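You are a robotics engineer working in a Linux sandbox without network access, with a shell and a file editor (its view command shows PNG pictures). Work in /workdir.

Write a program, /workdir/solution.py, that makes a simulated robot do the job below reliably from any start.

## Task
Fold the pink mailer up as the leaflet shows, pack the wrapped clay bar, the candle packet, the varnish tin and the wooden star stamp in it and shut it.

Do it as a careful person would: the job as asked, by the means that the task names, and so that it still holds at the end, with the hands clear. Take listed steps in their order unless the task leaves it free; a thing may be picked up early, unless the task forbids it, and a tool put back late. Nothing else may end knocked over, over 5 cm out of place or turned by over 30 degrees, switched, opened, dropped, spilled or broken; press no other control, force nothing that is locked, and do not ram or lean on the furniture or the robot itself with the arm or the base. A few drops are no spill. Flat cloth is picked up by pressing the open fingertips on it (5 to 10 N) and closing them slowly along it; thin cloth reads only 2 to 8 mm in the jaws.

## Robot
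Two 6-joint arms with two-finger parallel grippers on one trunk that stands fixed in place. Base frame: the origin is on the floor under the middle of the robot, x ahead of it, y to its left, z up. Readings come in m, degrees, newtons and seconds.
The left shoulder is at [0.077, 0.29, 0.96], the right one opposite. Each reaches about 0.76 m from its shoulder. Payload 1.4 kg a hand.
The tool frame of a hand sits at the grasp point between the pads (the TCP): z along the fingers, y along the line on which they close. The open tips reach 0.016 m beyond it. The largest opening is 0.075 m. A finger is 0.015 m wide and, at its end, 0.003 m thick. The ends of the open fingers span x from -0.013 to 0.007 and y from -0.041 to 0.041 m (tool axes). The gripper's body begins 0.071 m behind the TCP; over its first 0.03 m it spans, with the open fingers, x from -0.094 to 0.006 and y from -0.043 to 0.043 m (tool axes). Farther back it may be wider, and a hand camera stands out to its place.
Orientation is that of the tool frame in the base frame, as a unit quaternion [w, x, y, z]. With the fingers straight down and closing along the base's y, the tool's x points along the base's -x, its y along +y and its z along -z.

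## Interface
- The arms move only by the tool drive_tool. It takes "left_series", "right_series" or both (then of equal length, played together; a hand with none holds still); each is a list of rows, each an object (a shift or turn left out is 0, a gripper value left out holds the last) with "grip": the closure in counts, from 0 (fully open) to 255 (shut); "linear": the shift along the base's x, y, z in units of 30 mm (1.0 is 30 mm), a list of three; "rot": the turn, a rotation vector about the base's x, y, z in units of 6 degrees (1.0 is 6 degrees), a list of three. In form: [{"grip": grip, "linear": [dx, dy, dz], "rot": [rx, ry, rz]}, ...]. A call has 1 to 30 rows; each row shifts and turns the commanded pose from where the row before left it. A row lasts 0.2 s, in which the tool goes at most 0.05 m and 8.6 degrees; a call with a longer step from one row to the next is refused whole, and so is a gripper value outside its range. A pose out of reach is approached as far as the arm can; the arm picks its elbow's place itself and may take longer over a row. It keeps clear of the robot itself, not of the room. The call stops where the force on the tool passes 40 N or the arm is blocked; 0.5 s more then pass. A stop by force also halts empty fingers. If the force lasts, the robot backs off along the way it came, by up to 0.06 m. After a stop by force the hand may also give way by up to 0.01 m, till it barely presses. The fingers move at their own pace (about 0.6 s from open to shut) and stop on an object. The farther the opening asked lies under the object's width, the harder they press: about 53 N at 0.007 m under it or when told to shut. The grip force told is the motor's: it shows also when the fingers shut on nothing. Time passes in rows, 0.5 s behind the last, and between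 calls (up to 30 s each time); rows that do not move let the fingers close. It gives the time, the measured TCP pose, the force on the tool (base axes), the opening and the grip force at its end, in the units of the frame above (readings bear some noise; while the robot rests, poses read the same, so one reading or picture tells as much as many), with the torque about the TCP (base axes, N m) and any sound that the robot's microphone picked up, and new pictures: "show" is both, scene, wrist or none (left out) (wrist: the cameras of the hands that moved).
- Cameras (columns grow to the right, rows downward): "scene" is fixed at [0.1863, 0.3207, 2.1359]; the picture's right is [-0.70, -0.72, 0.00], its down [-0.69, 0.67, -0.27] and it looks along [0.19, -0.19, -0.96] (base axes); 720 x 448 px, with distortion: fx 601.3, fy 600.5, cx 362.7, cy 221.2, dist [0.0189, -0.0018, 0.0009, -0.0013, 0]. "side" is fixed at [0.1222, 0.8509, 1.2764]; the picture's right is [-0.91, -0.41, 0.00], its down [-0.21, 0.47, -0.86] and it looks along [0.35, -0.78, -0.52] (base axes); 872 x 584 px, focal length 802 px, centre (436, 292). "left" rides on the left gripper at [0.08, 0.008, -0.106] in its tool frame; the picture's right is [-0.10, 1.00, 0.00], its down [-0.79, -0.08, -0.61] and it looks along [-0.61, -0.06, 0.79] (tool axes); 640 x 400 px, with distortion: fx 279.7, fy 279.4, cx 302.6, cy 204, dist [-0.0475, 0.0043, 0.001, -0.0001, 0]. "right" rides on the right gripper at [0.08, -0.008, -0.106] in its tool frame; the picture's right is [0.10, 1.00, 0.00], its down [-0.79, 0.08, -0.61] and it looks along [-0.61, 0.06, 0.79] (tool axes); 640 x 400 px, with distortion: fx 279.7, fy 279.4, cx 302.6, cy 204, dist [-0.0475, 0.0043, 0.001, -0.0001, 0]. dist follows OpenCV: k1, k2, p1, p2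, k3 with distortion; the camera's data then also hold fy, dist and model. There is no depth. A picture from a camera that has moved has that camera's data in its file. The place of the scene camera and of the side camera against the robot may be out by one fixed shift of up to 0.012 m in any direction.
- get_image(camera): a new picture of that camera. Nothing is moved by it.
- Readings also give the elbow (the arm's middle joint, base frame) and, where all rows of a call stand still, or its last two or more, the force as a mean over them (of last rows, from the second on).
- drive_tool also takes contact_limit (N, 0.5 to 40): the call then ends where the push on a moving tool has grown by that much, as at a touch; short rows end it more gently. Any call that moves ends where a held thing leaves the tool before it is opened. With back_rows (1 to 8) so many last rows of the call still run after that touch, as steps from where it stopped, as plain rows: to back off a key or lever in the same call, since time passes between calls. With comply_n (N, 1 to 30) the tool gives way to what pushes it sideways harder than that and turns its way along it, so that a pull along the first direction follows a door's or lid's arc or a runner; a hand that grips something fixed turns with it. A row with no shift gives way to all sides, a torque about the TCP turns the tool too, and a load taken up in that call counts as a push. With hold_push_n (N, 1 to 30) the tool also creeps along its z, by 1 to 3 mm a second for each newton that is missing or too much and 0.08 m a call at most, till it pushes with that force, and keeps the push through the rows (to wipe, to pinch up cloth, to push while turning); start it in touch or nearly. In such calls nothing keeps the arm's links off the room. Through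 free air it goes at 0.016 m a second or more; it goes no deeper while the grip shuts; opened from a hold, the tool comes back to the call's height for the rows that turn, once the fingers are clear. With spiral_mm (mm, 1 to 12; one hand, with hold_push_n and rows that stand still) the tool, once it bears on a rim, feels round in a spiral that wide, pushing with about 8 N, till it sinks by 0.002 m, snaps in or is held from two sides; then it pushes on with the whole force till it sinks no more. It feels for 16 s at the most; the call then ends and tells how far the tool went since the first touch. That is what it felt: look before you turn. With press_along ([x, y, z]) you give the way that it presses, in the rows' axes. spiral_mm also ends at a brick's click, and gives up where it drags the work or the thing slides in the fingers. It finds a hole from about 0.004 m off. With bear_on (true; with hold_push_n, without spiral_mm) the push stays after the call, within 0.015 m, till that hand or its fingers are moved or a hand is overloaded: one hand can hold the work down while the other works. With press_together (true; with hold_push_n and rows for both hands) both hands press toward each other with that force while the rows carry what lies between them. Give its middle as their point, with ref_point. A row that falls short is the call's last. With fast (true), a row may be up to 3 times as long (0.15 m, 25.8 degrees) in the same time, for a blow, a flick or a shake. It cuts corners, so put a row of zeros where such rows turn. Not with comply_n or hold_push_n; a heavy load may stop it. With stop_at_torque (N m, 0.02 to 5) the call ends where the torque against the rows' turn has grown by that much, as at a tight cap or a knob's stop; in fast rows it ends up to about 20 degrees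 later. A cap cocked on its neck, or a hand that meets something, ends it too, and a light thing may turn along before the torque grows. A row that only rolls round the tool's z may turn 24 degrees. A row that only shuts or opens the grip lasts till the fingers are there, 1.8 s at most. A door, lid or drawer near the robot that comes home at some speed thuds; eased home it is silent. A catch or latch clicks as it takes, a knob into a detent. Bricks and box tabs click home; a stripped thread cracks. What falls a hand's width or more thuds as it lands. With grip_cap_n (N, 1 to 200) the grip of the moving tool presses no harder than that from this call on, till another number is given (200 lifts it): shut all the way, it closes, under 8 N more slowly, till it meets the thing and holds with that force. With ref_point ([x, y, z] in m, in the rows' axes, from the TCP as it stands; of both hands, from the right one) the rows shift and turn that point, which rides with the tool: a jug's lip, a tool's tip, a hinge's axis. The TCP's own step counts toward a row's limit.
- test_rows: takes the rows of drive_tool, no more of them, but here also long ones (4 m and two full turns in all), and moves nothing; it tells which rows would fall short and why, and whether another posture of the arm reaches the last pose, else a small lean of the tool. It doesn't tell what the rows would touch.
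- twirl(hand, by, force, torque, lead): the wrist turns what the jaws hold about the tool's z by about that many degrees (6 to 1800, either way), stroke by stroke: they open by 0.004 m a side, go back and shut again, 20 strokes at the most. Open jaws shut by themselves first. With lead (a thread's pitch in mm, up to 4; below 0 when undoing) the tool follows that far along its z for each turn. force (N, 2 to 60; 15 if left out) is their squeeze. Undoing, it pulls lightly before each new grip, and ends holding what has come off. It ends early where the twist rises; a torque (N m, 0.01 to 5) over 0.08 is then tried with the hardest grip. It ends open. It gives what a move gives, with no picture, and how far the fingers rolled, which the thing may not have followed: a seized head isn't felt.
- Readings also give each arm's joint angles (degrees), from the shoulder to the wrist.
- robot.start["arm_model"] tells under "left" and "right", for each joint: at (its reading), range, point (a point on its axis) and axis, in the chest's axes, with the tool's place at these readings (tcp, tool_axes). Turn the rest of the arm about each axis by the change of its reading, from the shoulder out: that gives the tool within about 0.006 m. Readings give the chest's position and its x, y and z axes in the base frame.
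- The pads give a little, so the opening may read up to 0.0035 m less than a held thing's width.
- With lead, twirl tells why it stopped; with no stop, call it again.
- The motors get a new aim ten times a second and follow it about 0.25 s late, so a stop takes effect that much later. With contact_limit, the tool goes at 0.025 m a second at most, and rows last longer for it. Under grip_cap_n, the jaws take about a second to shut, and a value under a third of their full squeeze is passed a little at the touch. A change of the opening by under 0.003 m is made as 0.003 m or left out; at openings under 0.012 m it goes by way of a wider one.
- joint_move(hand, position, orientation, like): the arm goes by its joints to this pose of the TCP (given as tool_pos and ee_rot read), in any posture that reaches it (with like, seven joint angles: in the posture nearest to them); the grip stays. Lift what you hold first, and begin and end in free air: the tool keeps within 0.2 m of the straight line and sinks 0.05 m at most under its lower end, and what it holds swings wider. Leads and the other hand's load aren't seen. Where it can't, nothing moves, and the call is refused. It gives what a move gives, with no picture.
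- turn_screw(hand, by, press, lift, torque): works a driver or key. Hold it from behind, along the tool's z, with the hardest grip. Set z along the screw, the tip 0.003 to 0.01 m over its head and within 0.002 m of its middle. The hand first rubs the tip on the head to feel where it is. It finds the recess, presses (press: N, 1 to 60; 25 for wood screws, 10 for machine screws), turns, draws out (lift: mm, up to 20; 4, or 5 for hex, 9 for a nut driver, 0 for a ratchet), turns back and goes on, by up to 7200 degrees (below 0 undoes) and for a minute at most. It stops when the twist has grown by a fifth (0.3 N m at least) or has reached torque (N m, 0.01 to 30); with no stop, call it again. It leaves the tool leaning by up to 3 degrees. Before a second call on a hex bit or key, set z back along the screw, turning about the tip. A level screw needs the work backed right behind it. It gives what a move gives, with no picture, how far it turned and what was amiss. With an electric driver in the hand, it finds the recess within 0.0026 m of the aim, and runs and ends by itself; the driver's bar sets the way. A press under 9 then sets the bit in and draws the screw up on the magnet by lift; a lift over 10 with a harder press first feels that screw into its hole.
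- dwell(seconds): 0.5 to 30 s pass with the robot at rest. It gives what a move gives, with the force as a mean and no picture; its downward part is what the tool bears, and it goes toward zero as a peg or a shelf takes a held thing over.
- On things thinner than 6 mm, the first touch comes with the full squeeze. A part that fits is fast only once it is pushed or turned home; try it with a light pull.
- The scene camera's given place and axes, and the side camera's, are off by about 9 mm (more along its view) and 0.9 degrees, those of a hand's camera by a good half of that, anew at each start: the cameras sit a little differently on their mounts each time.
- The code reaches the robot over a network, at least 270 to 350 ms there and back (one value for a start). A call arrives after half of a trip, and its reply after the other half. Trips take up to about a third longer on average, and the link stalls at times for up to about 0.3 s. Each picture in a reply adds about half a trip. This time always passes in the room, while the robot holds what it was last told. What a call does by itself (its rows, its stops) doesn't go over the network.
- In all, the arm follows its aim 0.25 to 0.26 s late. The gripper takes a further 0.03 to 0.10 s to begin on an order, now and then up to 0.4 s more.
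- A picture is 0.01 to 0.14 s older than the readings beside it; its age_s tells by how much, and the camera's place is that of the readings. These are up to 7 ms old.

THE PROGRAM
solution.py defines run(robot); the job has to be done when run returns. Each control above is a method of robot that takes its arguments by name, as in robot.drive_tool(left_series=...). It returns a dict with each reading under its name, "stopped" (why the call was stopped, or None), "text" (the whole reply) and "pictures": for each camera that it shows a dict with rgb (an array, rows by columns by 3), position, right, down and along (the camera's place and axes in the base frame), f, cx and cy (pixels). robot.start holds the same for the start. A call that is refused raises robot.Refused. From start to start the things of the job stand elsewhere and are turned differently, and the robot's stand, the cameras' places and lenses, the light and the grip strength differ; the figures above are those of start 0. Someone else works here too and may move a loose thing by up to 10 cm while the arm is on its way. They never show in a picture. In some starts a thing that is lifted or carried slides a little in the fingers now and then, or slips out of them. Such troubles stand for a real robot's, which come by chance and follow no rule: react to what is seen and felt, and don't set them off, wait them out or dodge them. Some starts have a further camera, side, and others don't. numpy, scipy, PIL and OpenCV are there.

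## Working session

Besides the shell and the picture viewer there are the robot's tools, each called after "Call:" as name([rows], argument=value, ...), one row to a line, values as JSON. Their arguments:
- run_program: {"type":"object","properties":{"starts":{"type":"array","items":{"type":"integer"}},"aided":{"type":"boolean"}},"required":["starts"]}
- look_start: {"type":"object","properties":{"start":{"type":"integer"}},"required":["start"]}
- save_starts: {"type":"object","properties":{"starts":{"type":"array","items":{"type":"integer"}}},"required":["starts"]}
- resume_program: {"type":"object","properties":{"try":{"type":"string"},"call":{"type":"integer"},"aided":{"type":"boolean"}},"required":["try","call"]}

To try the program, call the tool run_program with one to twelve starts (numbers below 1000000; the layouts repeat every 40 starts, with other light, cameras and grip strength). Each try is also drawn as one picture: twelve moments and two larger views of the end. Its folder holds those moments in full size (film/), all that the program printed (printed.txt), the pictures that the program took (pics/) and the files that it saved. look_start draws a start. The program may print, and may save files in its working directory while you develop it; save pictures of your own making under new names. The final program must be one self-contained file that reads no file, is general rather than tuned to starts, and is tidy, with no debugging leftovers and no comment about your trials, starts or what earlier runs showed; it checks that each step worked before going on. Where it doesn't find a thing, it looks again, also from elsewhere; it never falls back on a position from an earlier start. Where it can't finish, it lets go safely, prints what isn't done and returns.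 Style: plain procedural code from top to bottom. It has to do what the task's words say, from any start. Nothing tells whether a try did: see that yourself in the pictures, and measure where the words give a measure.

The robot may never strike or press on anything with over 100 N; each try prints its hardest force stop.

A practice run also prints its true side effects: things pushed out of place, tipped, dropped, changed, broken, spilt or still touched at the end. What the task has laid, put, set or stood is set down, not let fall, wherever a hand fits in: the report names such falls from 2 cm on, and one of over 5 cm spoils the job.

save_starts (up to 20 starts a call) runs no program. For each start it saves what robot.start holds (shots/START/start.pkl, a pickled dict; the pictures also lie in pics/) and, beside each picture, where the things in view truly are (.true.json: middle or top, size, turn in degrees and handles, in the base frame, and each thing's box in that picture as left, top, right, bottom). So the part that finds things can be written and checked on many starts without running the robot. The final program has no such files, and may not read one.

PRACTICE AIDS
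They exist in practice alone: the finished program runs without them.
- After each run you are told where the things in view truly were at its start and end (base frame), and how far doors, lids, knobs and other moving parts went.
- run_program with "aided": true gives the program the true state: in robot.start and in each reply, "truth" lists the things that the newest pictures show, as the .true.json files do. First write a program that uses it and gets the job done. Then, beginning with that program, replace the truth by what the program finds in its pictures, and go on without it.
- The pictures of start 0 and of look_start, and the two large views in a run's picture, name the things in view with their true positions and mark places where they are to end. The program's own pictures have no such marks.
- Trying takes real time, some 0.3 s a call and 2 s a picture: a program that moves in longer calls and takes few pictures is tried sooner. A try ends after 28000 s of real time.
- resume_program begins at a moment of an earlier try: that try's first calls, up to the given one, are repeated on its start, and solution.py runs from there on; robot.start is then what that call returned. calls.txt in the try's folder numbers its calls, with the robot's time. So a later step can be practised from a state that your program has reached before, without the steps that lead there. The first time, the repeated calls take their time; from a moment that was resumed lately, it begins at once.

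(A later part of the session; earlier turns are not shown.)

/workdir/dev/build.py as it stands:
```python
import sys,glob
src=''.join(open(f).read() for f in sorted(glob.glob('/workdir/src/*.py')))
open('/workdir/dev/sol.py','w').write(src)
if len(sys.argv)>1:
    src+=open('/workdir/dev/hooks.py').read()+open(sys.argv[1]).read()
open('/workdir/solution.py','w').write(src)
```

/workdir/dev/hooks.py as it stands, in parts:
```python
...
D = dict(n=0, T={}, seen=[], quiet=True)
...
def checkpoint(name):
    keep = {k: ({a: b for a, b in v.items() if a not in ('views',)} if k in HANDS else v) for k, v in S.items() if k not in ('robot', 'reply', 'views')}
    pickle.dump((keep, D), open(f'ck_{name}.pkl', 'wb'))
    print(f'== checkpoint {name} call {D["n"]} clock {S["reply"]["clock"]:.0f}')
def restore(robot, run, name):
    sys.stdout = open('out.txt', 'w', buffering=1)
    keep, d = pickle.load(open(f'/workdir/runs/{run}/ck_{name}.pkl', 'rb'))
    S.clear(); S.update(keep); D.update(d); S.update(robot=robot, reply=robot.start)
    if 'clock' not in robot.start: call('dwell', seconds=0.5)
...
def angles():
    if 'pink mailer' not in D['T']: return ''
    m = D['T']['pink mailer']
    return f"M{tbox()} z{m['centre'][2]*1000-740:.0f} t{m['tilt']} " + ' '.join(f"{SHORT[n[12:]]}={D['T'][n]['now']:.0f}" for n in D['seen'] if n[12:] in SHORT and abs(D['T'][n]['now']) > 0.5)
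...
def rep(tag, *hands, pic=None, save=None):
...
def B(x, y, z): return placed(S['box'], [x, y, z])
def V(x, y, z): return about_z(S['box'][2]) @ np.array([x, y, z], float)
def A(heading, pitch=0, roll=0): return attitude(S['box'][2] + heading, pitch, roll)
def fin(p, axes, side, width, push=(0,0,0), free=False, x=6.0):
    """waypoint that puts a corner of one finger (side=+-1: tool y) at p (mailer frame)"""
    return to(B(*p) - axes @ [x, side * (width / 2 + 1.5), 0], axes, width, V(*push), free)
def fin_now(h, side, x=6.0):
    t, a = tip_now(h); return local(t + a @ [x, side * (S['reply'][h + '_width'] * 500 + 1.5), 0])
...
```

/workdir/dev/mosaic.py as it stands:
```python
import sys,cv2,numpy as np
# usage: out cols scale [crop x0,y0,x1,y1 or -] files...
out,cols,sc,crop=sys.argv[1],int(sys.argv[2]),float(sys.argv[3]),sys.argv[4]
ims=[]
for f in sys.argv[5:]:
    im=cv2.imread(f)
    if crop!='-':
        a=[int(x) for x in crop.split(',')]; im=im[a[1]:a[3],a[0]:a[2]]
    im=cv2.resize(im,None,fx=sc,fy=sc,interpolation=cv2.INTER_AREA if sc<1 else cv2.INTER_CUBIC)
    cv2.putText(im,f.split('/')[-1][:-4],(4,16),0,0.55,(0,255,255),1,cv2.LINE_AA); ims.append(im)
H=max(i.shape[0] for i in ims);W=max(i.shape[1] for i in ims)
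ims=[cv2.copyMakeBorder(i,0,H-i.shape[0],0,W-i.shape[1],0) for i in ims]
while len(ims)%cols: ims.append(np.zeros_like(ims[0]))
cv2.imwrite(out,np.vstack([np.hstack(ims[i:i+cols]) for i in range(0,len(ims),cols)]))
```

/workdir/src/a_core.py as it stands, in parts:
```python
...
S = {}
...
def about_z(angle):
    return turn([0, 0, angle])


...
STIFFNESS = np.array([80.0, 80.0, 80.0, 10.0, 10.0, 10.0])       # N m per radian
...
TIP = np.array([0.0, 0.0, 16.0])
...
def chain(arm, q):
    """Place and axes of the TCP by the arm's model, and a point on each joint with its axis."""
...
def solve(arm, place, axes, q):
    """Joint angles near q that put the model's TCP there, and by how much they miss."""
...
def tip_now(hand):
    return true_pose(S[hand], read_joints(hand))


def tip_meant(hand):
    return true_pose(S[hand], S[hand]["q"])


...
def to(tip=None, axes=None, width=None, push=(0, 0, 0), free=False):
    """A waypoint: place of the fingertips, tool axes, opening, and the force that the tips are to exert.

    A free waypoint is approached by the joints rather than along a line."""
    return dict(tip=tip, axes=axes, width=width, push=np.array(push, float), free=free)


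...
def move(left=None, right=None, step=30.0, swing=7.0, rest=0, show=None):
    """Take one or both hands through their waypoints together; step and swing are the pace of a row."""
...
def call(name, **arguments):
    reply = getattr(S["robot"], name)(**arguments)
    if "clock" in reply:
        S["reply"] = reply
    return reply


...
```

View /workdir/tmp/a.png

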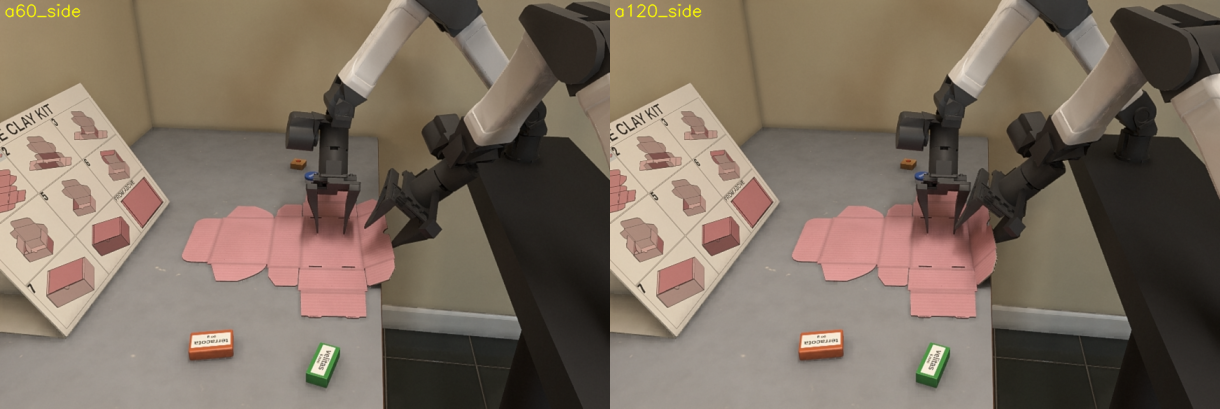

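```bash
cd /workdir; cat >> src/a_core.py <<'EOF'


def give_of(arm, q):
    """How far the fingertips give way for each newton, as a matrix."""
    place, axes, points, lines = chain(arm, q)
    levers = np.cross(lines, place + axes @ TIP - points)
    return levers.T @ (levers / STIFFNESS[:, None]) / 1000


def force_short(hand):
    """The further force that would bring the fingertips to where they are meant to be."""
    arm = S[hand]
    return np.linalg.solve(give_of(arm, arm["q"]) + 1.5 * np.eye(3), tip_meant(hand)[0] - tip_now(hand)[0])
EOF
cat > dev/e2.py <<'EOF'
def run(robot):
    restore(robot,'012_start13','under')
    RL=A(0,15,45); w=60
    move(right=to(push=V(0,-2,-22)))
    def M(a): return min(a*0.008,0.08+0.003*(a-10))
    def at(a,f,out=0,extra=0):
        n=np.array([np.sin(np.radians(a)),np.cos(np.radians(a))]); r=np.array([-n[1],n[0]])
        p=np.array([-56.5,1.5])+(r*58.7-n*1.5+np.array([1,-1])*9 if a<45 else r*49-n*3)-n*out
        g=fin((-45,p[0],p[1]),RL,-1,min(w,max(0,w-(a-50)*3)),(0,*(f*n))); g['push']=g['push']+extra
        return g
    last=0
    for top in (50,90,130,165):
        ex=np.zeros(3)
        for a in list(range(last+10,top,20))+[top,top]:
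            move(left=[at(a-10,M(a-10)/.05,0,ex),at(a,M(a)/.05,0,ex)] if a!=top else at(a,M(a)/.05,0,ex),step=5,rest=1,show='wrist' if a==top else None)
            ex=ex+0.8*force_short('left')
            rep(f"to {a} {fin_now('left',-1)} push {S['left']['push']@about_z(S['box'][2])} {angles() if a==top else ''}",'left')
        rep('',pic='side',save=f'a{top}')
        if top==90: call('dwell',seconds=15); rep('held',pic='side')
        last=int(top*0.45)-10
        move(left=[at(a,0,3) for a in range(top-10,last-1,-10)],step=8,rest=1); rep(f"back {last} {fin_now('left',-1)}",'left',pic='side')
    checkpoint('up')
    call('dwell',seconds=20); rep('wait',pic='side')
EOF
python3 dev/build.py dev/e2.py
```

```text
(no output)
```

Call:
resume_program(try="012_start13", call=28, aided=true)

```text
start 13: the program ran to its end; ended at 186 s after 42 calls; force stops 0; side effects: kit box is still touched; picture: runs/015_start13/film.png
truly, at the start (base frame, m): pink mailer middle [0.466, -0.103, 0.741], turned -84.0 degrees; wrapped clay bar middle [0.591, 0.197, 0.749], turned 14.0 degrees; pink mailer inside top [0.47, -0.103, 0.743], turned -84.0 degrees; candle packet middle [0.428, 0.214, 0.749], turned 76.0 degrees; varnish tin middle [0.506, -0.365, 0.749], turned 58.0 degrees; wooden star stamp middle [0.551, -0.446, 0.749], turned -12.0 degrees; pink mailer right front ear middle [0.393, -0.226, 0.741], turned to -0.0 degrees (shut 90.0, open 0.0); pink mailer front wall middle [0.381, -0.112, 0.741], turned to 0.0 degrees (shut 90.0, open 0.0); pink mailer right outer wall middle [0.478, -0.225, 0.741], turned to -0.0 degrees (shut 90.0, open 0.0); pink mailer right wall top middle [0.482, -0.258, 0.741], turned to 0.0 degrees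 (shut 90.0, open 0.0); pink mailer right inner wall middle [0.485, -0.29, 0.741], turned to 0.0 degrees (shut 90.0, open 0.0); pink mailer left front ear middle [0.37, 0.003, 0.741], turned to -0.0 degrees (shut 90.0, open 0.0); pink mailer right back ear middle [0.562, -0.209, 0.741], turned to 0.0 degrees (shut 90.0, open 0.0); pink mailer left wall top middle [0.45, 0.052, 0.741], turned to 0.0 degrees (shut 90.0, open 0.0); pink mailer left outer wall middle [0.454, 0.019, 0.741], turned to -0.0 degrees (shut 90.0, open 0.0); pink mailer left inner wall middle [0.447, 0.084, 0.741], turned to 0.0 degrees (shut 90.0, open 0.0)
truly, at the end (base frame, m): pink mailer middle [0.449, -0.112, 0.741], turned -90.0 degrees; wrapped clay bar middle [0.591, 0.197, 0.749], turned 14.0 degrees; pink mailer inside top [0.453, -0.112, 0.743], turned -90.0 degrees; candle packet middle [0.428, 0.214, 0.749], turned 76.0 degrees; varnish tin middle [0.506, -0.365, 0.749], turned 58.0 degrees; wooden star stamp middle [0.551, -0.446, 0.749], turned -12.0 degrees; pink mailer front wall middle [0.368, -0.112, 0.757], turned to 32.9 degrees (shut 90.0, open 0.0); pink mailer left front ear middle [0.369, 0.003, 0.757], turned to -0.0 degrees (shut 90.0, open 0.0); pink mailer back wall middle [0.535, -0.112, 0.741], turned to -0.0 degrees (shut 90.0, open 0.0); pink mailer right outer wall middle [0.449, -0.235, 0.742], turned to 0.2 degrees (shut 90.0, open 0.0); pink mailer right front ear middle [0.369, -0.227, 0.757], turned to -0.0 degrees (shut 90.0, open 0.0); pink mailer right back ear middle [0.534, -0.227, 0.742], turned to 0.4 degrees (shut 90.0, open 0.0); pink mailer right wall top middle [0.449, -0.268, 0.742], turned to -0.0 degrees (shut 90.0, open 0.0); pink mailer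 left outer wall middle [0.449, 0.011, 0.741], turned to 0.0 degrees (shut 90.0, open 0.0); pink mailer left wall top middle [0.45, 0.044, 0.742], turned to -0.0 degrees (shut 90.0, open 0.0); pink mailer right inner wall middle [0.449, -0.3, 0.742], turned to -0.0 degrees (shut 90.0, open 0.0)
truly, parts that move: pink mailer right front ear turns from 90 (shut) to 0 (open) degrees: -0 at the start, -0 to -0 on the way, -0 at the end; pink mailer front wall turns from 90 (shut) to 0 (open) degrees: 0 at the start, 0 to 91.6 on the way, 32.9 at the end; pink mailer right outer wall turns from 90 (shut) to 0 (open) degrees: -0 at the start, -0 to 0.3 on the way, 0.2 at the end; pink mailer right wall top turns from 90 (shut) to 0 (open) degrees: 0 at the start, 0 to 0 on the way, -0 at the end; pink mailer right inner wall turns from 90 (shut) to 0 (open) degrees: 0 at the start, 0 to 0 on the way, -0 at the end; pink mailer left front ear turns from 90 (shut) to 0 (open) degrees: -0 at the start, -0 to -0 on the way, -0 at the end; pink mailer right back ear turns from 90 (shut) to 0 (open) degrees: 0 at the start, 0 to 0.4 on the way, 0.4 at the end; pink mailer left wall top turns from 90 (shut) to 0 (open) degrees: 0 at the start, 0 to 0 on the way, -0 at the end
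```

```bash
cd /workdir; cat runs/015*/out.txt | sed 's/M\[[^]]*\] z. t0//g; s/|l \[[^]]*\]//'
```

```text
[30] to 10 [ -44.3 -105.     0.5] push [-0.   0.3  1.6]   e[ 0.7  0.6 -0.6] F[-0.9 -0.7  2.4] w60 | 
[31] to 30 [ -45.3 -105.1   13.5] push [-0.1  1.2  2.6]   e[ 0.2 -5.5 -7.2] F[-0.6  2.5  2. ] w60 | 
[32] to 50 [-46.  -91.9  36. ] push [-0.3  3.3  3.5]  F=42  e[-0.7 -1.3 -1. ] F[-0.4  3.7  3. ] w60 | 
[33] to 50 [-46.2 -91.3  36.7] push [-0.3  3.5  3.6]  F=43  e[-0.9 -0.7 -0.2] F[-0.3  3.6  3.3] w60 | 
[34]  |  F=44
[36] back 12 [ -46.7 -103.4    7.6]  e[-1.7  0.9 -0.8] F[ 0.2 -0.7  1.3] w60 |  F=21
[37] to 22 [-45.  -97.7  18.2] push [0.  0.9 2.2]   e[-0.3  4.5  5.6] F[-0.4 -0.   1.6] w60 | 
[38] to 42 [-45.7 -91.5  29. ] push [0.2 2.  2. ]   e[-0.6  0.6 -1.5] F[0.2 2.4 0.8] w60 | 
[39] to 62 [-45.7 -83.4  37.7] push [0.1 3.6 1.9]   e[-0.5 -0.8 -5.5] F[-0.1  2.2  4.5] w25 | 
[40] to 82 [-48.  -80.7  37.4] push [-0.1  4.9  1.4]   e[ -2.9 -13.5 -11.4] F[ 0.7  9.3 -0.6] w2 | 
[41] to 90 [-48.4 -76.1  38. ] push [0.1 7.2 1.1]  F=49  e[ -3.2 -15.7 -11.8] F[ 1.1 12.4 -1.7] w2 | 
[42] to 90 [-49.  -72.9  38.2] push [0.4 9.3 1.6]  F=50  e[ -3.8 -12.5 -11.6] F[ 1.2 12.8  0. ] w2 | 
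[43]  |  F=50
[45] held |  F=50
[47] back 30 [-47.4 -99.4  17.7]  e[-2.3  1.3 -0.4] F[ 0.2 -1.5  2.4] w60 |  F=27
[48] to 40 [-45.1 -88.2  35.9] push [0.  2.2 2.6]   e[-0.2  4.7  7.3] F[0.4 2.3 0.5] w60 | 
[49] to 60 [-44.9 -78.3  46.2] push [0.2 3.7 1.4]   e[0.  5.2 4.1] F[0.3 2.  2.4] w30 | 
[50] to 80 [-45.7 -75.1  50.3] push [ 0.3  4.8 -0.1]   e[-0.6 -6.4  1.8] F[ 1.7  9.4 -5.5] w2 | 
[51] to 100 [-44.2 -44.4  58.6] push [ 0.6  7.4 -3.2]   e[0.8 7.4 9.4] F[ 1.7  7.5 -5.4] w2 | 
   ! 52 drive_tool stopped in row 1 (left hand): the held thing left the tool; the commanded pose is now the measured one
[52] to 120 [-49.8 -28.7  57.5] push [0. 0. 0.]   e[0. 0. 0.] F[  2.2   8.4 -10.7] w0 | 
[53] to 130 [-63.1 -27.5  12.2] push [ 0.8  6.6 -8.5]  F=42  e[-17.9   0.  -28.9] F[ 0.   1.6 -2.8] w0 | 
[54] to 130 [-54.5 -26.2  17.3] push [ 1.1  4.6 -4.6]  F=42  e[ -9.4   1.3 -23.8] F[0.3 0.2 0.6] w0 | 
[55]  |  F=42
[57] back 48 [-43.4 -92.1  36.3]  e[1.6 0.4 1.2] F[-0.1  0.5 -1.1] w60 |  F=31
[58] to 58 [-41.1 -69.3  55. ] push [-0.   3.8  2.4]   e[ 3.  15.  14.5] F[-0.3  0.5  0.8] w36 | 
[59] to 78 [-46.2 -55.4  59.6] push [-0.1  3.8  0.2]   e[-1.1 14.3 10.9] F[ 0.8  1.9 -2.1] w0 | 
[60] to 98 [-47.1 -46.3  46.5] push [ 0.1  3.3 -2.7]   e[-2.   6.5 -3.8] F[ 0.1  1.1 -1.7] w0 | 
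[61] to 118 [-52.6 -39.4  29.1] push [-0.1  2.1 -4.4]   e[ -7.5  -3.2 -17.1] F[ 0.   1.  -1.9] w0 | 
[62] to 138 [-56.2 -36.6   7.2] push [-0.1  0.5 -5.3]   e[-11.  -14.4 -29.5] F[ 0.1  1.3 -2.1] w0 | 
[63] to 158 [-53.5 -31.3   4.6] push [-0.  -1.4 -5.1]   e[ -8.3 -19.1 -18.3] F[ 1.7  3.4 -5.8] w0 | 
[64] to 165 [-51.3 -27.2   4.6] push [ 0.5 -0.3 -5.1]  F=33  e[ -6.1 -17.2 -12.7] F[ 2.8  5.8 -8.3] w0 | 
[65] to 165 [-46.3 -18.4   5.4] push [ 1.   2.  -4.9]  F=33  e[ -1.1  -8.5 -11.7] F[ 1.9  4.1 -5. ] w0 | 
[66]  |  F=33
[68] back 64 [-47.4 -81.8  42.2]  e[-2.3  0.9 -1.2] F[-0.9 -1.7  1.8] w15 |  F=33
== checkpoint up call 68 clock 164
[70] wait |  F=33
```

```bash
cd /workdir; cat > dev/e2.py <<'EOF'
def run(robot):
    restore(robot,'012_start13','under')
    RL=A(0,15,45)
    move(right=to(push=V(0,-2,-25)),left=[fin((-45,-150,-18),RL,-1,60)])
    move(left=[fin((-45,-150,-18),RL,0,0),fin((-45,-150,-18),RL,0,0),fin((-45,-125,-18),RL,0,0),fin((-45,-107,-16),RL,0,0)],step=10)
    def M(a): return min(a*0.01,0.1+0.004*(a-10))
    def at(a,f,out=0,extra=0):
        n=np.array([np.sin(np.radians(a)),np.cos(np.radians(a))]); r=np.array([-n[1],n[0]])
        p=np.array([-56.5,1.5])+(r*58.7-n*6+np.array([1,-1])*9 if a<45 else r*46-n*5)-n*out
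        g=fin((-45,p[0],p[1]),RL,0,0,(0,*(f*n))); g['push']=g['push']+extra
        return g
    last=0
    for top in (70,110,140,170):
        ex=np.zeros(3)
        for a in list(range(last+10,top,20))+[top,top]:
            k=min(1,max(0,(a-last)/30))
            move(left=[at(a-10,k*M(a-10)/.05,0,ex),at(a,k*M(a)/.05,0,ex)] if a!=top else at(a,M(a)/.05,0,ex),step=5,rest=1,show='wrist' if a==top else None)
            ex=ex+0.8*force_short('left')
            rep(f"to {a} {fin_now('left',0)} push {S['left']['push']@about_z(S['box'][2])} {angles() if a==top else ''}",'left')
        rep('',pic='side',save=f'a{top}')
        last=int(top*0.5)-10
        move(left=[at(a,0,3) for a in range(top-10,last-1,-10)],step=8,rest=1); rep(f"back {last} {fin_now('left',0)}",'left',pic='side')
    checkpoint('up')
    call('dwell',seconds=20); rep('wait',pic='side')
EOF
python3 dev/build.py dev/e2.py
```

```text
(no output)
```

Call:
resume_program(try="012_start13", call=28, aided=true)

```text
start 13: the program ran to its end; ended at 173 s after 41 calls; force stops 0; side effects: kit box is still touched; picture: runs/016_start13/film.png
truly, at the start (base frame, m): pink mailer middle [0.466, -0.103, 0.741], turned -84.0 degrees; wrapped clay bar middle [0.591, 0.197, 0.749], turned 14.0 degrees; pink mailer inside top [0.47, -0.103, 0.743], turned -84.0 degrees; candle packet middle [0.428, 0.214, 0.749], turned 76.0 degrees; varnish tin middle [0.506, -0.365, 0.749], turned 58.0 degrees; wooden star stamp middle [0.551, -0.446, 0.749], turned -12.0 degrees; pink mailer right front ear middle [0.393, -0.226, 0.741], turned to -0.0 degrees (shut 90.0, open 0.0); pink mailer front wall middle [0.381, -0.112, 0.741], turned to 0.0 degrees (shut 90.0, open 0.0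); pink mailer right outer wall middle [0.478, -0.225, 0.741], turned to -0.0 degrees (shut 90.0, open 0.0); pink mailer right wall top middle [0.482, -0.258, 0.741], turned to 0.0 degrees (shut 90.0, open 0.0); pink mailer right inner wall middle [0.485, -0.29, 0.741], turned to 0.0 degrees (shut 90.0, open 0.0); pink mailer left front ear middle [0.37, 0.003, 0.741], turned to -0.0 degrees (shut 90.0, open 0.0); pink mailer right back ear middle [0.562, -0.209, 0.741], turned to 0.0 degrees (shut 90.0, open 0.0); pink mailer left wall top middle [0.45, 0.052, 0.741], turned to 0.0 degrees (shut 90.0, open 0.0); pink mailer left outer wall middle [0.454, 0.019, 0.741], turned to -0.0 degrees (shut 90.0, open 0.0); pink mailer left inner wall middle [0.447, 0.084, 0.741], turned to 0.0 degrees (shut 90.0, open 0.0)
truly, at the end (base frame, m): pink mailer middle [0.441, -0.108, 0.741], turned -85.0 degrees; wrapped clay bar middle [0.591, 0.197, 0.749], turned 14.0 degrees; pink mailer inside top [0.445, -0.107, 0.743], turned -85.0 degrees; candle packet middle [0.428, 0.214, 0.749], turned 76.0 degrees; varnish tin middle [0.506, -0.365, 0.749], turned 58.0 degrees; wooden star stamp middle [0.551, -0.446, 0.749], turned -12.0 degrees; pink mailer front wall middle [0.356, -0.116, 0.742], turned to 0.1 degrees (shut 90.0, open 0.0); pink mailer left front ear middle [0.346, -0.001, 0.742], turned to 0.0 degrees (shut 90.0, open 0.0); pink mailer back wall middle [0.527, -0.099, 0.741], turned to 0.0 degrees (shut 90.0, open 0.0); pink mailer right outer wall middle [0.453, -0.23, 0.742], turned to 0.1 degrees (shut 90.0, open 0.0); pink mailer right front ear middle [0.368, -0.23, 0.742], turned to 0.0 degrees (shut 90.0, open 0.0); pink mailer right back ear middle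 [0.536, -0.214, 0.741], turned to 0.0 degrees (shut 90.0, open 0.0); pink mailer left outer wall middle [0.429, 0.015, 0.742], turned to 0.0 degrees (shut 90.0, open 0.0); pink mailer right wall top middle [0.456, -0.263, 0.742], turned to -0.0 degrees (shut 90.0, open 0.0); pink mailer left wall top middle [0.426, 0.048, 0.742], turned to -0.0 degrees (shut 90.0, open 0.0); pink mailer right inner wall middle [0.459, -0.295, 0.742], turned to -0.0 degrees (shut 90.0, open 0.0)
truly, parts that move: pink mailer right front ear turns from 90 (shut) to 0 (open) degrees: -0 at the start, -0 to -0 on the way, 0 at the end; pink mailer front wall turns from 90 (shut) to 0 (open) degrees: 0 at the start, 0 to 0.1 on the way, 0.1 at the end; pink mailer right outer wall turns from 90 (shut) to 0 (open) degrees: -0 at the start, -0 to 0.2 on the way, 0.1 at the end; pink mailer right wall top turns from 90 (shut) to 0 (open) degrees: 0 at the start, 0 to 0 on the way, -0 at the end; pink mailer right inner wall turns from 90 (shut) to 0 (open) degrees: 0 at the start, 0 to 0 on the way, -0 at the end; pink mailer left front ear turns from 90 (shut) to 0 (open) degrees: -0 at the start, -0 to -0 on the way, 0 at the end; pink mailer right back ear turns from 90 (shut) to 0 (open) degrees: 0 at the start, 0 to 0 on the way, 0 at the end; pink mailer left wall top turns from 90 (shut) to 0 (open) degrees: 0 at the start, 0 to 0 on the way, -0 at the end
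```

```bash
cd /workdir; cat runs/016*/out.txt | sed 's/M\[[^]]*\] z. t0//g; s/|l \[[^]]*\]//'; cd runs/016*; python3 ../../dev/mosaic.py ../../tmp/a.png 3 1.2 300,150,680,480 a110_side.png a140_side.png a170_side.png
```

```text
   ! 30 drive_tool left hand out of reach, approached as far as the arm can: row 1 (row 1: the arm would meet the robot's body; short by 0.018 m and 1.0 degrees)
   ! 31 drive_tool left hand out of reach, approached as far as the arm can: row 1 (row 1: the arm would meet the robot's body; short by 0.011 m and 1.0 degrees)
[31] to 10 [ -46.3 -124.1    5.9] push [0. 0. 0.]   e[0. 0. 0.] F[ 2.  10.2 -7.8] w0 | 
[32] to 30 [-37.1 -98.3  34.4] push [-0.   1.8  3.1]   e[ 7.9  3.  18. ] F[ 0.2  4.4 -3. ] w0 | 
[33] to 50 [-45.8 -78.5  49.6] push [0.  4.7 0.7]   e[-0.7 11.5 16.2] F[ 0.1  3.5 -2.9] w0 | 
[34] to 70 [-51.9 -65.3  50.6] push [ 0.6  6.4 -2.2]    e[-6.7 11.8  7.7] F[ 0.5  4.  -4.1] w0 | 
[35] to 70 [-47.8 -69.4  48.8] push [ 1.3  5.  -2.8]    e[-2.7  7.7  5.9] F[ 0.8  3.4 -4.4] w0 | 
[36]  |  
[38] back 25 [ -49.3 -108.3   12.8]  e[-4.2 -5.4 -1.2] F[ 1.1  3.  -2.4] w0 |  
[39] to 35 [ -45.1 -102.    27.2] push [-0.   0.8  1.1]   e[ 0.  -2.9  6. ] F[ 0.4  4.4 -4.4] w0 | 
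[40] to 55 [-43.5 -72.3  58.1] push [0.4 5.7 1.9]   e[ 1.6 14.8 22. ] F[ 0.5  4.  -1.9] w0 | 
[41] to 75 [-49.6 -58.8  58.1] push [ 0.9  7.1 -2. ]   e[-4.5 14.6 13.6] F[ 0.6  4.3 -4.6] w0 | 
[42] to 95 [-53.9 -52.9  38.8] push [ 1.6  7.4 -5.9]   e[-8.8  4.7 -8.9] F[ 0.7  4.7 -5.5] w0 | 
[43] to 110 [-53.2 -46.5  30.6] push [ 1.9  6.6 -7.1]    e[ -8.1  -0.9 -15.8] F[ 1.4  5.  -5.7] w0 | 
[44] to 110 [-49.  -45.2  33.8] push [ 1.9  5.6 -4.9]    e[ -3.9   0.4 -12.5] F[ 1.4  4.1 -3.8] w0 | 
[45]  |  
[47] back 45 [-49.1 -96.8  31. ]  e[-4.  -4.6 -0.6] F[ 1.   2.6 -2.2] w0 |  
[48] to 55 [-44.4 -88.2  45.9] push [-0.   1.5  1.1]   e[ 0.7 -1.2  9.6] F[ 0.8  4.9 -4.1] w0 | 
[49] to 75 [-47.9 -54.   66. ] push [0.5 8.  0.1]   e[-2.8 19.5 21.5] F[ 0.9  4.7 -2.2] w0 | 
[50] to 95 [-55.5 -47.2  46.5] push [ 1.2  8.  -4.7]   e[-10.4  10.5  -1.2] F[ 1.   4.7 -5. ] w0 | 
[51] to 115 [-54.1 -43.6  27.1] push [ 1.9  6.9 -7.7]   e[ -8.9  -1.9 -18.2] F[ 1.5  5.7 -6.4] w0 | 
[52] to 135 [-55.4 -41.    7. ] push [ 1.9  5.  -9.4]   e[-10.2 -13.4 -30.6] F[ 1.   4.8 -6.8] w0 | 
[53] to 140 [-51.4 -35.4  11.4] push [ 1.8  4.6 -7. ]    e[ -6.3 -11.  -23.5] F[ 1.3  4.8 -5.2] w0 | 
[54] to 140 [-47.2 -29.9  16.4] push [ 1.6  4.7 -4.4]    e[ -2.2  -5.4 -18.4] F[ 0.4  3.7 -2.9] w0 | 
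[55]  |  
[57] back 60 [-50.1 -91.3  35.7]  e[-4.9 -4.8 -1.7] F[ 0.8  2.6 -2.3] w0 |  
[58] to 70 [-46.8 -75.8  52.2] push [-0.   2.1  0.8]   e[-1.6  1.2  9.3] F[ 0.8  4.3 -3.6] w0 | 
[59] to 90 [-52.8 -42.3  63.8] push [ 0.6  9.  -1.6]   e[-7.6 19.5 16.4] F[ 0.8  4.9 -3.4] w0 | 
[60] to 110 [-56.  -39.5  36.2] push [ 1.6  8.  -6.5]   e[-10.9   6.2 -10.2] F[ 1.6  5.3 -5.7] w0 | 
[61] to 130 [-56.5 -40.4  11.8] push [ 2.   5.7 -8.8]   e[-11.3  -9.6 -28.2] F[ 1.   4.5 -5.9] w0 | 
[62] to 150 [-52.3 -38.2   5.6] push [ 2.   3.1 -9.5]   e[ -7.2 -19.1 -23.3] F[  2.    6.4 -10.3] w0 | 
[63] to 170 [-51.7 -36.8   4. ] push [  2.2   0.8 -10.9]    e[ -6.6 -24.9 -10.6] F[  4.2  10.2 -18.6] w0 | 
[64] to 170 [-50.1 -33.4   3.9] push [  3.1   4.7 -11.8]    e[ -4.9 -21.4 -10.7] F[  5.1  13.6 -19.7] w0 | 
[65]  |  
[67] back 75 [-49.1 -77.3  45.5]  e[-4.  -4.9  0.1] F[ 0.1  2.  -1.8] w0 |  
== checkpoint up call 67 clock 150
[69] wait |  
```

View /workdir/tmp/a.png

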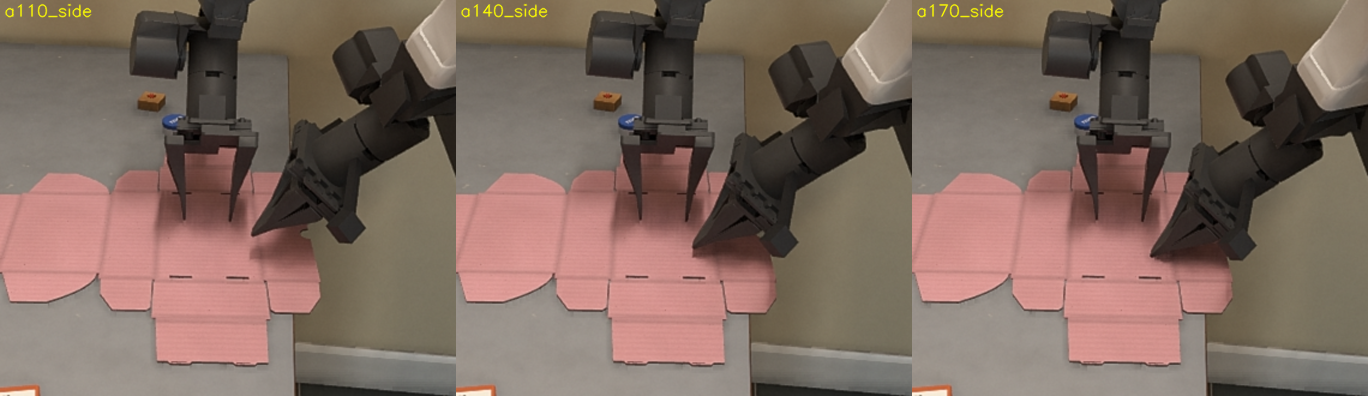

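```bash
cd /workdir; cat >> dev/hooks.py <<'EOF'
_send = send
def send(aims, show=None):
    ok = _send(aims, show)
    if not ok and not D.get('tolerant'): raise RuntimeError('move fell short')
    return ok
EOF
cat > dev/e2.py <<'EOF'
def run(robot):
    restore(robot,'012_start13','under')
    RL=A(0,15,45)
    move(right=to(push=V(0,-2,-25)))
    def M(a): return min(a*0.01,0.12+0.004*(a-12))
    def at(a,f,out=0,extra=0,w=0):
        n=np.array([np.sin(np.radians(a)),np.cos(np.radians(a))]); r=np.array([-n[1],n[0]])
        p=np.array([-56.5,1.5])+(r*58.7-n*1.5+np.array([1,-1])*9 if w else r*46-n*5)-n*out
        g=fin((-45,p[0],p[1]),RL,-1 if w else 0,w,(0,*(f*n))); g['push']=g['push']+extra
        return g
    move(left=[at(a,M(a)/.055,w=60) for a in (10,20,30,40,50)],step=5,rest=1); rep('open',pic='side')
    move(left=[at(20,0,w=60),fin((-45,-125,18),RL,-1,60)],step=10,rest=1); rep('back',pic='side')
    RL=A(0,15,35)
    move(left=[fin((-45,-125,18),RL,0,0)]*3+[fin((-45,-122,8),RL,0,0),fin((-45,-108,10),RL,0,0)],step=10)
    checkpoint('closed')
    last=20
    for top in (70,110,140,170):
        ex=np.zeros(3)
        for a in list(range(last+10,top,20))+[top,top]:
            k=min(1,max(0,(a-last-5)/30))
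            move(left=[at(a-10,k*M(a-10)/.05,0,ex),at(a,k*M(a)/.05,0,ex)] if a!=top else at(a,M(a)/.05,0,ex),step=5,rest=1,show='wrist' if a==top else None)
            ex=ex+0.8*force_short('left')
            rep(f"to {a} {fin_now('left',0)} push {S['left']['push']@about_z(S['box'][2])} {angles() if a==top else ''}",'left')
        rep('',pic='side',save=f'a{top}')
        last=int(top*0.5)-10
        move(left=[at(a,0,3) for a in range(top-10,last-1,-10)],step=8,rest=1); rep(f"back {last} {fin_now('left',0)}",'left',pic='side')
    checkpoint('up')
    call('dwell',seconds=20); rep('wait',pic='side')
EOF
python3 dev/build.py dev/e2.py
```

```text
(no output)
```

Call:
resume_program(try="012_start13", call=28, aided=true)

```text
start 13: the program ran to its end; ended at 179 s after 44 calls; force stops 0; side effects: kit box is still touched; kit box front is still touched; picture: runs/017_start13/film.png
truly, at the start (base frame, m): pink mailer middle [0.466, -0.103, 0.741], turned -84.0 degrees; wrapped clay bar middle [0.591, 0.197, 0.749], turned 14.0 degrees; pink mailer inside top [0.47, -0.103, 0.743], turned -84.0 degrees; candle packet middle [0.428, 0.214, 0.749], turned 76.0 degrees; varnish tin middle [0.506, -0.365, 0.749], turned 58.0 degrees; wooden star stamp middle [0.551, -0.446, 0.749], turned -12.0 degrees; pink mailer right front ear middle [0.393, -0.226, 0.741], turned to -0.0 degrees (shut 90.0, open 0.0); pink mailer front wall middle [0.381, -0.112, 0.741], turned to 0.0 degrees (shut 90.0, open 0.0); pink mailer right outer wall middle [0.478, -0.225, 0.741], turned to -0.0 degrees (shut 90.0, open 0.0); pink mailer right wall top middle [0.482, -0.258, 0.741], turned to 0.0 degrees (shut 90.0, open 0.0); pink mailer right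 inner wall middle [0.485, -0.29, 0.741], turned to 0.0 degrees (shut 90.0, open 0.0); pink mailer left front ear middle [0.37, 0.003, 0.741], turned to -0.0 degrees (shut 90.0, open 0.0); pink mailer right back ear middle [0.562, -0.209, 0.741], turned to 0.0 degrees (shut 90.0, open 0.0); pink mailer left wall top middle [0.45, 0.052, 0.741], turned to 0.0 degrees (shut 90.0, open 0.0); pink mailer left outer wall middle [0.454, 0.019, 0.741], turned to -0.0 degrees (shut 90.0, open 0.0); pink mailer left inner wall middle [0.447, 0.084, 0.741], turned to 0.0 degrees (shut 90.0, open 0.0)
truly, at the end (base frame, m): pink mailer middle [0.45, -0.113, 0.741], turned -92.0 degrees; wrapped clay bar middle [0.591, 0.197, 0.749], turned 14.0 degrees; pink mailer inside top [0.454, -0.114, 0.743], turned -92.0 degrees; candle packet middle [0.428, 0.214, 0.749], turned 76.0 degrees; varnish tin middle [0.506, -0.365, 0.749], turned 58.0 degrees; wooden star stamp middle [0.551, -0.446, 0.749], turned -12.0 degrees; pink mailer front wall middle [0.378, -0.111, 0.766], turned to 57.6 degrees (shut 90.0, open 0.0); pink mailer left front ear middle [0.382, 0.003, 0.765], turned to -0.0 degrees (shut 90.0, open 0.0); pink mailer back wall middle [0.536, -0.116, 0.742], turned to 0.0 degrees (shut 90.0, open 0.0); pink mailer right outer wall middle [0.447, -0.236, 0.742], turned to 0.8 degrees (shut 90.0, open 0.0); pink mailer right front ear middle [0.375, -0.226, 0.765], turned to 0.0 degrees (shut 90.0, open 0.0); pink mailer right back ear middle [0.532, -0.231, 0.742], turned to 0.3 degrees (shut 90.0, open 0.0); pink mailer right wall top middle [0.446, -0.269, 0.742], turned to -0.1 degrees (shut 90.0, open 0.0); pink mailer left outer wall middle [0.454, 0.01, 0.742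], turned to 0.3 degrees (shut 90.0, open 0.0); pink mailer left wall top middle [0.455, 0.042, 0.742], turned to -0.0 degrees (shut 90.0, open 0.0); pink mailer right inner wall middle [0.445, -0.302, 0.743], turned to -0.1 degrees (shut 90.0, open 0.0)
truly, parts that move: pink mailer right front ear turns from 90 (shut) to 0 (open) degrees: -0 at the start, -0 to -0 on the way, 0 at the end; pink mailer front wall turns from 90 (shut) to 0 (open) degrees: 0 at the start, 0 to 95.8 on the way, 57.6 at the end; pink mailer right outer wall turns from 90 (shut) to 0 (open) degrees: -0 at the start, -0 to 0.9 on the way, 0.8 at the end; pink mailer right wall top turns from 90 (shut) to 0 (open) degrees: 0 at the start, -0.1 to 0 on the way, -0.1 at the end; pink mailer right inner wall turns from 90 (shut) to 0 (open) degrees: 0 at the start, -0.1 to 0 on the way, -0.1 at the end; pink mailer left front ear turns from 90 (shut) to 0 (open) degrees: -0 at the start, -0 to -0 on the way, -0 at the end; pink mailer right back ear turns from 90 (shut) to 0 (open) degrees: 0 at the start, 0 to 0.3 on the way, 0.3 at the end; pink mailer left wall top turns from 90 (shut) to 0 (open) degrees: 0 at the start, 0 to 0 on the way, -0 at the end
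```

```bash
cd /workdir; cat runs/017*/out.txt | sed 's/M\[[^]]*\] z. t0//g; s/|l \[[^]]*\]//; s/F\[[^]]*\]//'
```

```text
[31] open |  F=45
[33] back |  F=21
== checkpoint closed call 34 clock 94
[35] to 30 [ -44.6 -103.5   16.3] push [-0.   0.3  0.6]   e[ 0.5 -4.7 -3.8]  w0 | 
[36] to 50 [-44.8 -88.2  35.4] push [-0.2  3.9  3.3]   e[0.3 1.7 2. ]  w0 | 
[37] to 70 [-45.4 -68.2  47. ] push [-0.1  6.9  2.6]  F=74  e[-0.3  8.8  4.1]  w0 | 
[38] to 70 [-45.8 -68.5  47.2] push [-0.1  5.8  2.5]  F=75  e[-0.7  8.5  4.3]  w0 | 
[39]  |  F=75
[41] back 25 [-47.1 -99.8  17. ]  e[-2.   0.6 -0.5]  w0 |  F=39
[42] to 35 [-43.8 -95.6  26.1] push [0.  0.4 0.6]   e[1.3 1.5 2.5]  w0 | 
[43] to 55 [-44.2 -78.1  41.5] push [-0.   3.9  2.5]   e[0.9 8.9 5.3]  w0 | 
[44] to 75 [-45.5 -66.7  46.2] push [-0.   6.1  1.4]   e[-0.4  6.6  1.7]  w0 | 
[45] to 95 [-46.4 -54.3  47.3] push [-0.1  6.9 -1.1]   e[-1.3  3.2 -0.4]  w0 | 
[46] to 110 [-45.5 -53.9  43.1] push [-0.   7.  -3.5]  F=93  e[-0.4 -8.4 -3.3]  w0 | 
[47] to 110 [-45.6 -53.5  42.6] push [ 0.   8.1 -3.7]  F=93  e[-0.5 -8.  -3.8]  w0 | 
[48]  |  F=93
[50] back 45 [-47.3 -92.1  30.3]  e[-2.2  0.2 -1.2]  w0 |  F=52
[51] to 55 [-43.  -86.8  39.1] push [-0.   0.8  0.6]   e[2.1 0.2 2.9]  w0 | 
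[52] to 75 [-44.4 -62.4  51.4] push [-0.1  6.1  1.2]   e[ 0.7 11.   6.9]  w0 | 
[53] to 95 [-45.9 -53.5  52.9] push [-0.   7.9 -1.6]   e[-0.8  4.1  5.2]  w0 | 
[54] to 115 [-45.8 -47.9  50.1] push [ 0.2  8.3 -5.9]   e[-0.7 -6.3  4.8]  w0 | 
[55] to 135 [-55.2 -42.9   3.5] push [  0.7   8.8 -11.5]   e[-10.1 -15.4 -34.2]  w0 | 
[56] to 140 [-54.6 -41.9   4. ] push [ 0.3  8.1 -8.2]  F=76 RO=1  e[ -9.5 -17.4 -31. ]  w0 | 
[57] to 140 [-54.6 -41.4   4.2] push [ 0.   8.4 -4.7]  F=76 RO=1  e[ -9.5 -16.9 -30.8]  w0 | 
[58]  |  F=76 RO=1
[60] back 60 [-45.2 -85.9  38.2]  e[-0.1  0.6  1. ]  w0 |  F=54 RO=1
[61] to 70 [-43.6 -75.1  44. ] push [0.  1.1 0.4]   e[1.5 1.9 1.1]  w0 | 
[62] to 90 [-46.2 -47.5  53.6] push [-0.1  7.   0. ]   e[-1.1 14.2  6.2]  w0 | 
[63] to 110 [-49.9 -38.2  43.8] push [-0.   7.6 -3.5]   e[-4.8  7.4 -2.7]  w0 | 
[64] to 130 [-52.2 -44.5  15.6] push [ 0.2  5.8 -6.8]   e[ -7.1 -13.7 -24.5]  w0 | 
[65] to 150 [-55.3 -42.2   3.4] push [-0.1  3.7 -7.9]   e[-10.2 -23.  -25.6]  w0 | 
[66] to 170 [-55.3 -43.3   2. ] push [ 0.1  1.3 -9. ]  F=76 RO=1  e[-10.1 -31.2 -12.6]  w0 | 
[67] to 170 [-55.3 -41.9   2.1] push [  1.2   5.4 -10. ]  F=76 RO=1  e[-10.2 -29.8 -12.5]  w0 | 
[68]  |  F=76 RO=1
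[70] back 75 [-47.9 -73.1  42. ]  e[-2.8 -0.6 -3.4]  w0 |  F=58 RO=1
== checkpoint up call 70 clock 157
[72] wait |  F=58 RO=1
```

```bash
cd /workdir; cat > dev/e2.py <<'EOF'
def run(robot):
    restore(robot,'017_start13','closed')
    RL=A(0,15,35)
    move(right=[to(),to(B(15,0,25)),to(B(-35,50,25),A(170,45),50),to(B(-35,50,4),push=V(0,-2,-25))],step=12,rest=1)
    def M(a): return min(a*0.01,0.12+0.0027*(a-12))
    def at(a,f,out=0,extra=0,w=0):
        n=np.array([np.sin(np.radians(a)),np.cos(np.radians(a))]); r=np.array([-n[1],n[0]])
        p=np.array([-56.5,1.5])+r*46-n*5-n*out
        g=fin((-45,p[0],p[1]),RL,0,0,(0,*(f*n))); g['push']=g['push']+extra
        return g
    last=20
    for top in (120,150,175):
        ex=np.zeros(3)
        for a in list(range(last+10,top,20))+[top,top]:
            k=min(1,max(0,(a-last-5)/(30 if last==20 else 60)))
            move(left=[at(a-10,k*M(a-10)/.047,0,ex),at(a,k*M(a)/.047,0,ex)] if a!=top else at(a,M(a)/.047,0,ex),step=5,rest=1,show='wrist' if a==top else None)
            ex=ex+0.6*force_short('left')
            rep(f"to {a} {fin_now('left',0)} push {S['left']['push']@about_z(S['box'][2])} {angles() if a==top else ''}",'left')
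        rep('',pic='side',save=f'a{top}')
        last=int(top*0.6)-20
        move(left=[at(a,max(0,(a-last-20)/(top-last-20))*M(top)/.05,3) for a in range(top-10,last-1,-10)],step=8,rest=1); rep(f"back {last} {fin_now('left',0)}",'left',pic='side')
    checkpoint('up')
    call('dwell',seconds=20); rep('wait',pic='side')
EOF
python3 dev/build.py dev/e2.py
```

```text
(no output)
```

Call:
resume_program(try="017_start13", call=34, aided=true)

```text
start 13: the program crashed; ended at 107 s after 5 calls; force stops 0; side effects: kit box is still touched; kit box front is still touched; kit box back is still touched; picture: runs/018_start13/film.png
truly, at the start (base frame, m): pink mailer middle [0.466, -0.103, 0.741], turned -84.0 degrees; wrapped clay bar middle [0.591, 0.197, 0.749], turned 14.0 degrees; pink mailer inside top [0.47, -0.103, 0.743], turned -84.0 degrees; candle packet middle [0.428, 0.214, 0.749], turned 76.0 degrees; varnish tin middle [0.506, -0.365, 0.749], turned 58.0 degrees; wooden star stamp middle [0.551, -0.446, 0.749], turned -12.0 degrees; pink mailer right front ear middle [0.393, -0.226, 0.741], turned to -0.0 degrees (shut 90.0, open 0.0); pink mailer front wall middle [0.381, -0.112, 0.741], turned to 0.0 degrees (shut 90.0, open 0.0); pink mailer right outer wall middle [0.478, -0.225, 0.741], turned to -0.0 degrees (shut 90.0, open 0.0); pink mailer right wall top middle [0.482, -0.258, 0.741], turned to 0.0 degrees (shut 90.0, open 0.0); pink mailer right inner wall middle [0.485, -0.29, 0.741], turned to 0.0 degrees (shut 90.0, open 0.0); pink mailer left front ear middle [0.37, 0.003, 0.741], turned to -0.0 degrees (shut 90.0, open 0.0); pink mailer right back ear middle [0.562, -0.209, 0.741], turned to 0.0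 degrees (shut 90.0, open 0.0); pink mailer left wall top middle [0.45, 0.052, 0.741], turned to 0.0 degrees (shut 90.0, open 0.0); pink mailer left outer wall middle [0.454, 0.019, 0.741], turned to -0.0 degrees (shut 90.0, open 0.0); pink mailer left inner wall middle [0.447, 0.084, 0.741], turned to 0.0 degrees (shut 90.0, open 0.0)
truly, at the end (base frame, m): pink mailer middle [0.442, -0.107, 0.744], turned -84.0 degrees; wrapped clay bar middle [0.591, 0.197, 0.749], turned 14.0 degrees; pink mailer inside top [0.446, -0.107, 0.745], turned -84.0 degrees; candle packet middle [0.428, 0.214, 0.749], turned 76.0 degrees; varnish tin middle [0.506, -0.365, 0.749], turned 58.0 degrees; wooden star stamp middle [0.551, -0.446, 0.749], turned -12.0 degrees; pink mailer back wall middle [0.528, -0.099, 0.741], turned to 2.5 degrees (shut 90.0, open 0.0); pink mailer front wall middle [0.384, -0.113, 0.775], turned to 83.5 degrees (shut 90.0, open 0.0); pink mailer left front ear middle [0.373, 0.001, 0.774], turned to 0.0 degrees (shut 90.0, open 0.0); pink mailer left back ear middle [0.515, 0.015, 0.741], turned to 0.1 degrees (shut 90.0, open 0.0); pink mailer left outer wall middle [0.43, 0.015, 0.744], turned to 0.4 degrees (shut 90.0, open 0.0); pink mailer lid middle [0.612, -0.091, 0.742], turned to 0.2 degrees (shut 90.0, open 0.0); pink mailer right back ear middle [0.537, -0.213, 0.741], turned to 0.0 degrees (shut 90.0, open 0.0); pink mailer left wall top middle [0.427, 0.048, 0.744], turned to 0.0 degrees (shut 90.0, open 0.0); pink mailer right outer wall middle [0.454, -0.23, 0.744], turned to 0.3 degrees (shut 90.0, open 0.0); pink mailer left lid wing middle [0.602, 0.012, 0.742], turned to 0.0 degrees (shut 90.0, open 0.0)
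truly, parts that move: pink mailer right front ear turns from 90 (shut) to 0 (open) degrees: -0 at the start, -0 to -0 on the way, 0 at the end; pink mailer front wall turns from 90 (shut) to 0 (open) degrees: 0 at the start, 0 to 83.5 on the way, 83.5 at the end; pink mailer right outer wall turns from 90 (shut) to 0 (open) degrees: -0 at the start, -0 to 0.3 on the way, 0.3 at the end; pink mailer right wall top turns from 90 (shut) to 0 (open) degrees: 0 at the start, 0 to 0 on the way, -0 at the end; pink mailer right inner wall turns from 90 (shut) to 0 (open) degrees: 0 at the start, 0 to 0 on the way, -0 at the end; pink mailer left front ear turns from 90 (shut) to 0 (open) degrees: -0 at the start, -0 to -0 on the way, 0 at the end; pink mailer right back ear turns from 90 (shut) to 0 (open) degrees: 0 at the start, 0 to 0 on the way, 0 at the end; pink mailer left wall top turns from 90 (shut) to 0 (open) degrees: 0 at the start, 0 to 0 on the way, 0 at the end
Traceback (most recent call last):
  File "solution.py", line 710, in run
    move(left=[at(a-10,k*M(a-10)/.047,0,ex),at(a,k*M(a)/.047,0,ex)] if a!=top else at(a,M(a)/.047,0,ex),step=5,rest=1,show='wrist' if a==top else None)
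    ~~~~^^^^^^^^^^^^^^^^^^^^^^^^^^^^^^^^^^^^^^^^^^^^^^^^^^^^^^^^^^^^^^^^^^^^^^^^^^^^^^^^^^^^^^^^^^^^^^^^^^^^^^^^^^^^^^^^^^^^^^^^^^^^^^^^^^^^^^^^^^^^^^^
  File "solution.py", line 242, in move
    return send(aims, show)
  File "solution.py", line 693, in send
    if not ok and not D.get('tolerant'): raise RuntimeError('move fell short')
                                         ^^^^^^^^^^^^^^^^^^^^^^^^^^^^^^^^^^^^^
RuntimeError: move fell short
```

```bash
cd /workdir; cat runs/018*/out.txt | sed 's/|l \[[^]]*\]//; s/F\[[^]]*\]//'; cd runs/018*; python3 ../../dev/mosaic.py ../../tmp/a.png 3 1.2 300,150,680,480 a120_side.png a150_side.png a175_side.png
```

```text
[36] to 30 [ -45.4 -103.9   17.7] push [-0.   0.3  0.5]   e[-0.3 -5.1 -2.4]  w0 | 
[37] to 50 [-45.7 -91.4  35.4] push [0.  3.5 2.6]   e[-0.5 -1.5  1.9]  w0 | 
[38] to 70 [-46.3 -72.9  47.9] push [0.1 6.3 1.7]   e[-1.2  4.1  4.9]  w0 | 
   ! 39 drive_tool left hand out of reach, approached as far as the arm can: row 4 (row 4: the arm would meet the other arm; short by 0.006 m and 1.0 degrees)[ WARN:0@0.013] global loadsave.cpp:275 findDecoder imread_('a120_side.png'): can't open/read file: check file path/integrity
Traceback (most recent call last):
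  File "/workdir/runs/018_start13/../../dev/mosaic.py", line 8, in <module>
    a=[int(x) for x in crop.split(',')]; im=im[a[1]:a[3],a[0]:a[2]]
                                            ~~^^^^^^^^^^^^^^^^^^^^^
TypeError: 'NoneType' object is not subscriptable
```

View /workdir/tmp/a.png

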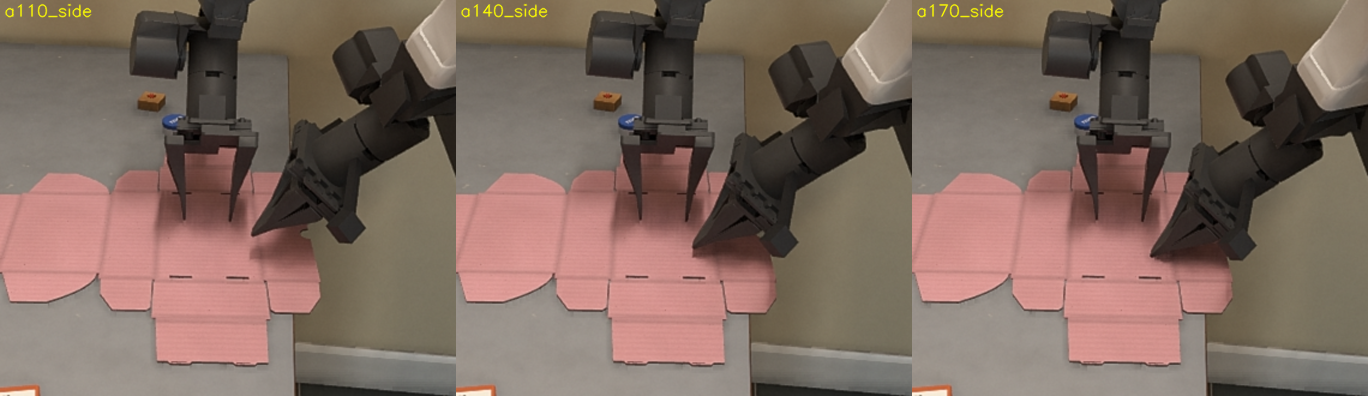

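```bash
cd /workdir; sed -i 's/to(B(-35,50,25),A(170,45),50),to(B(-35,50,4),push=V(0,-2,-25))/to(B(10,28,25),A(180,45),40),to(B(10,28,4),push=V(0,-2,-25))/' dev/e2.py; python3 dev/build.py dev/e2.py
```

```text
(no output)
```

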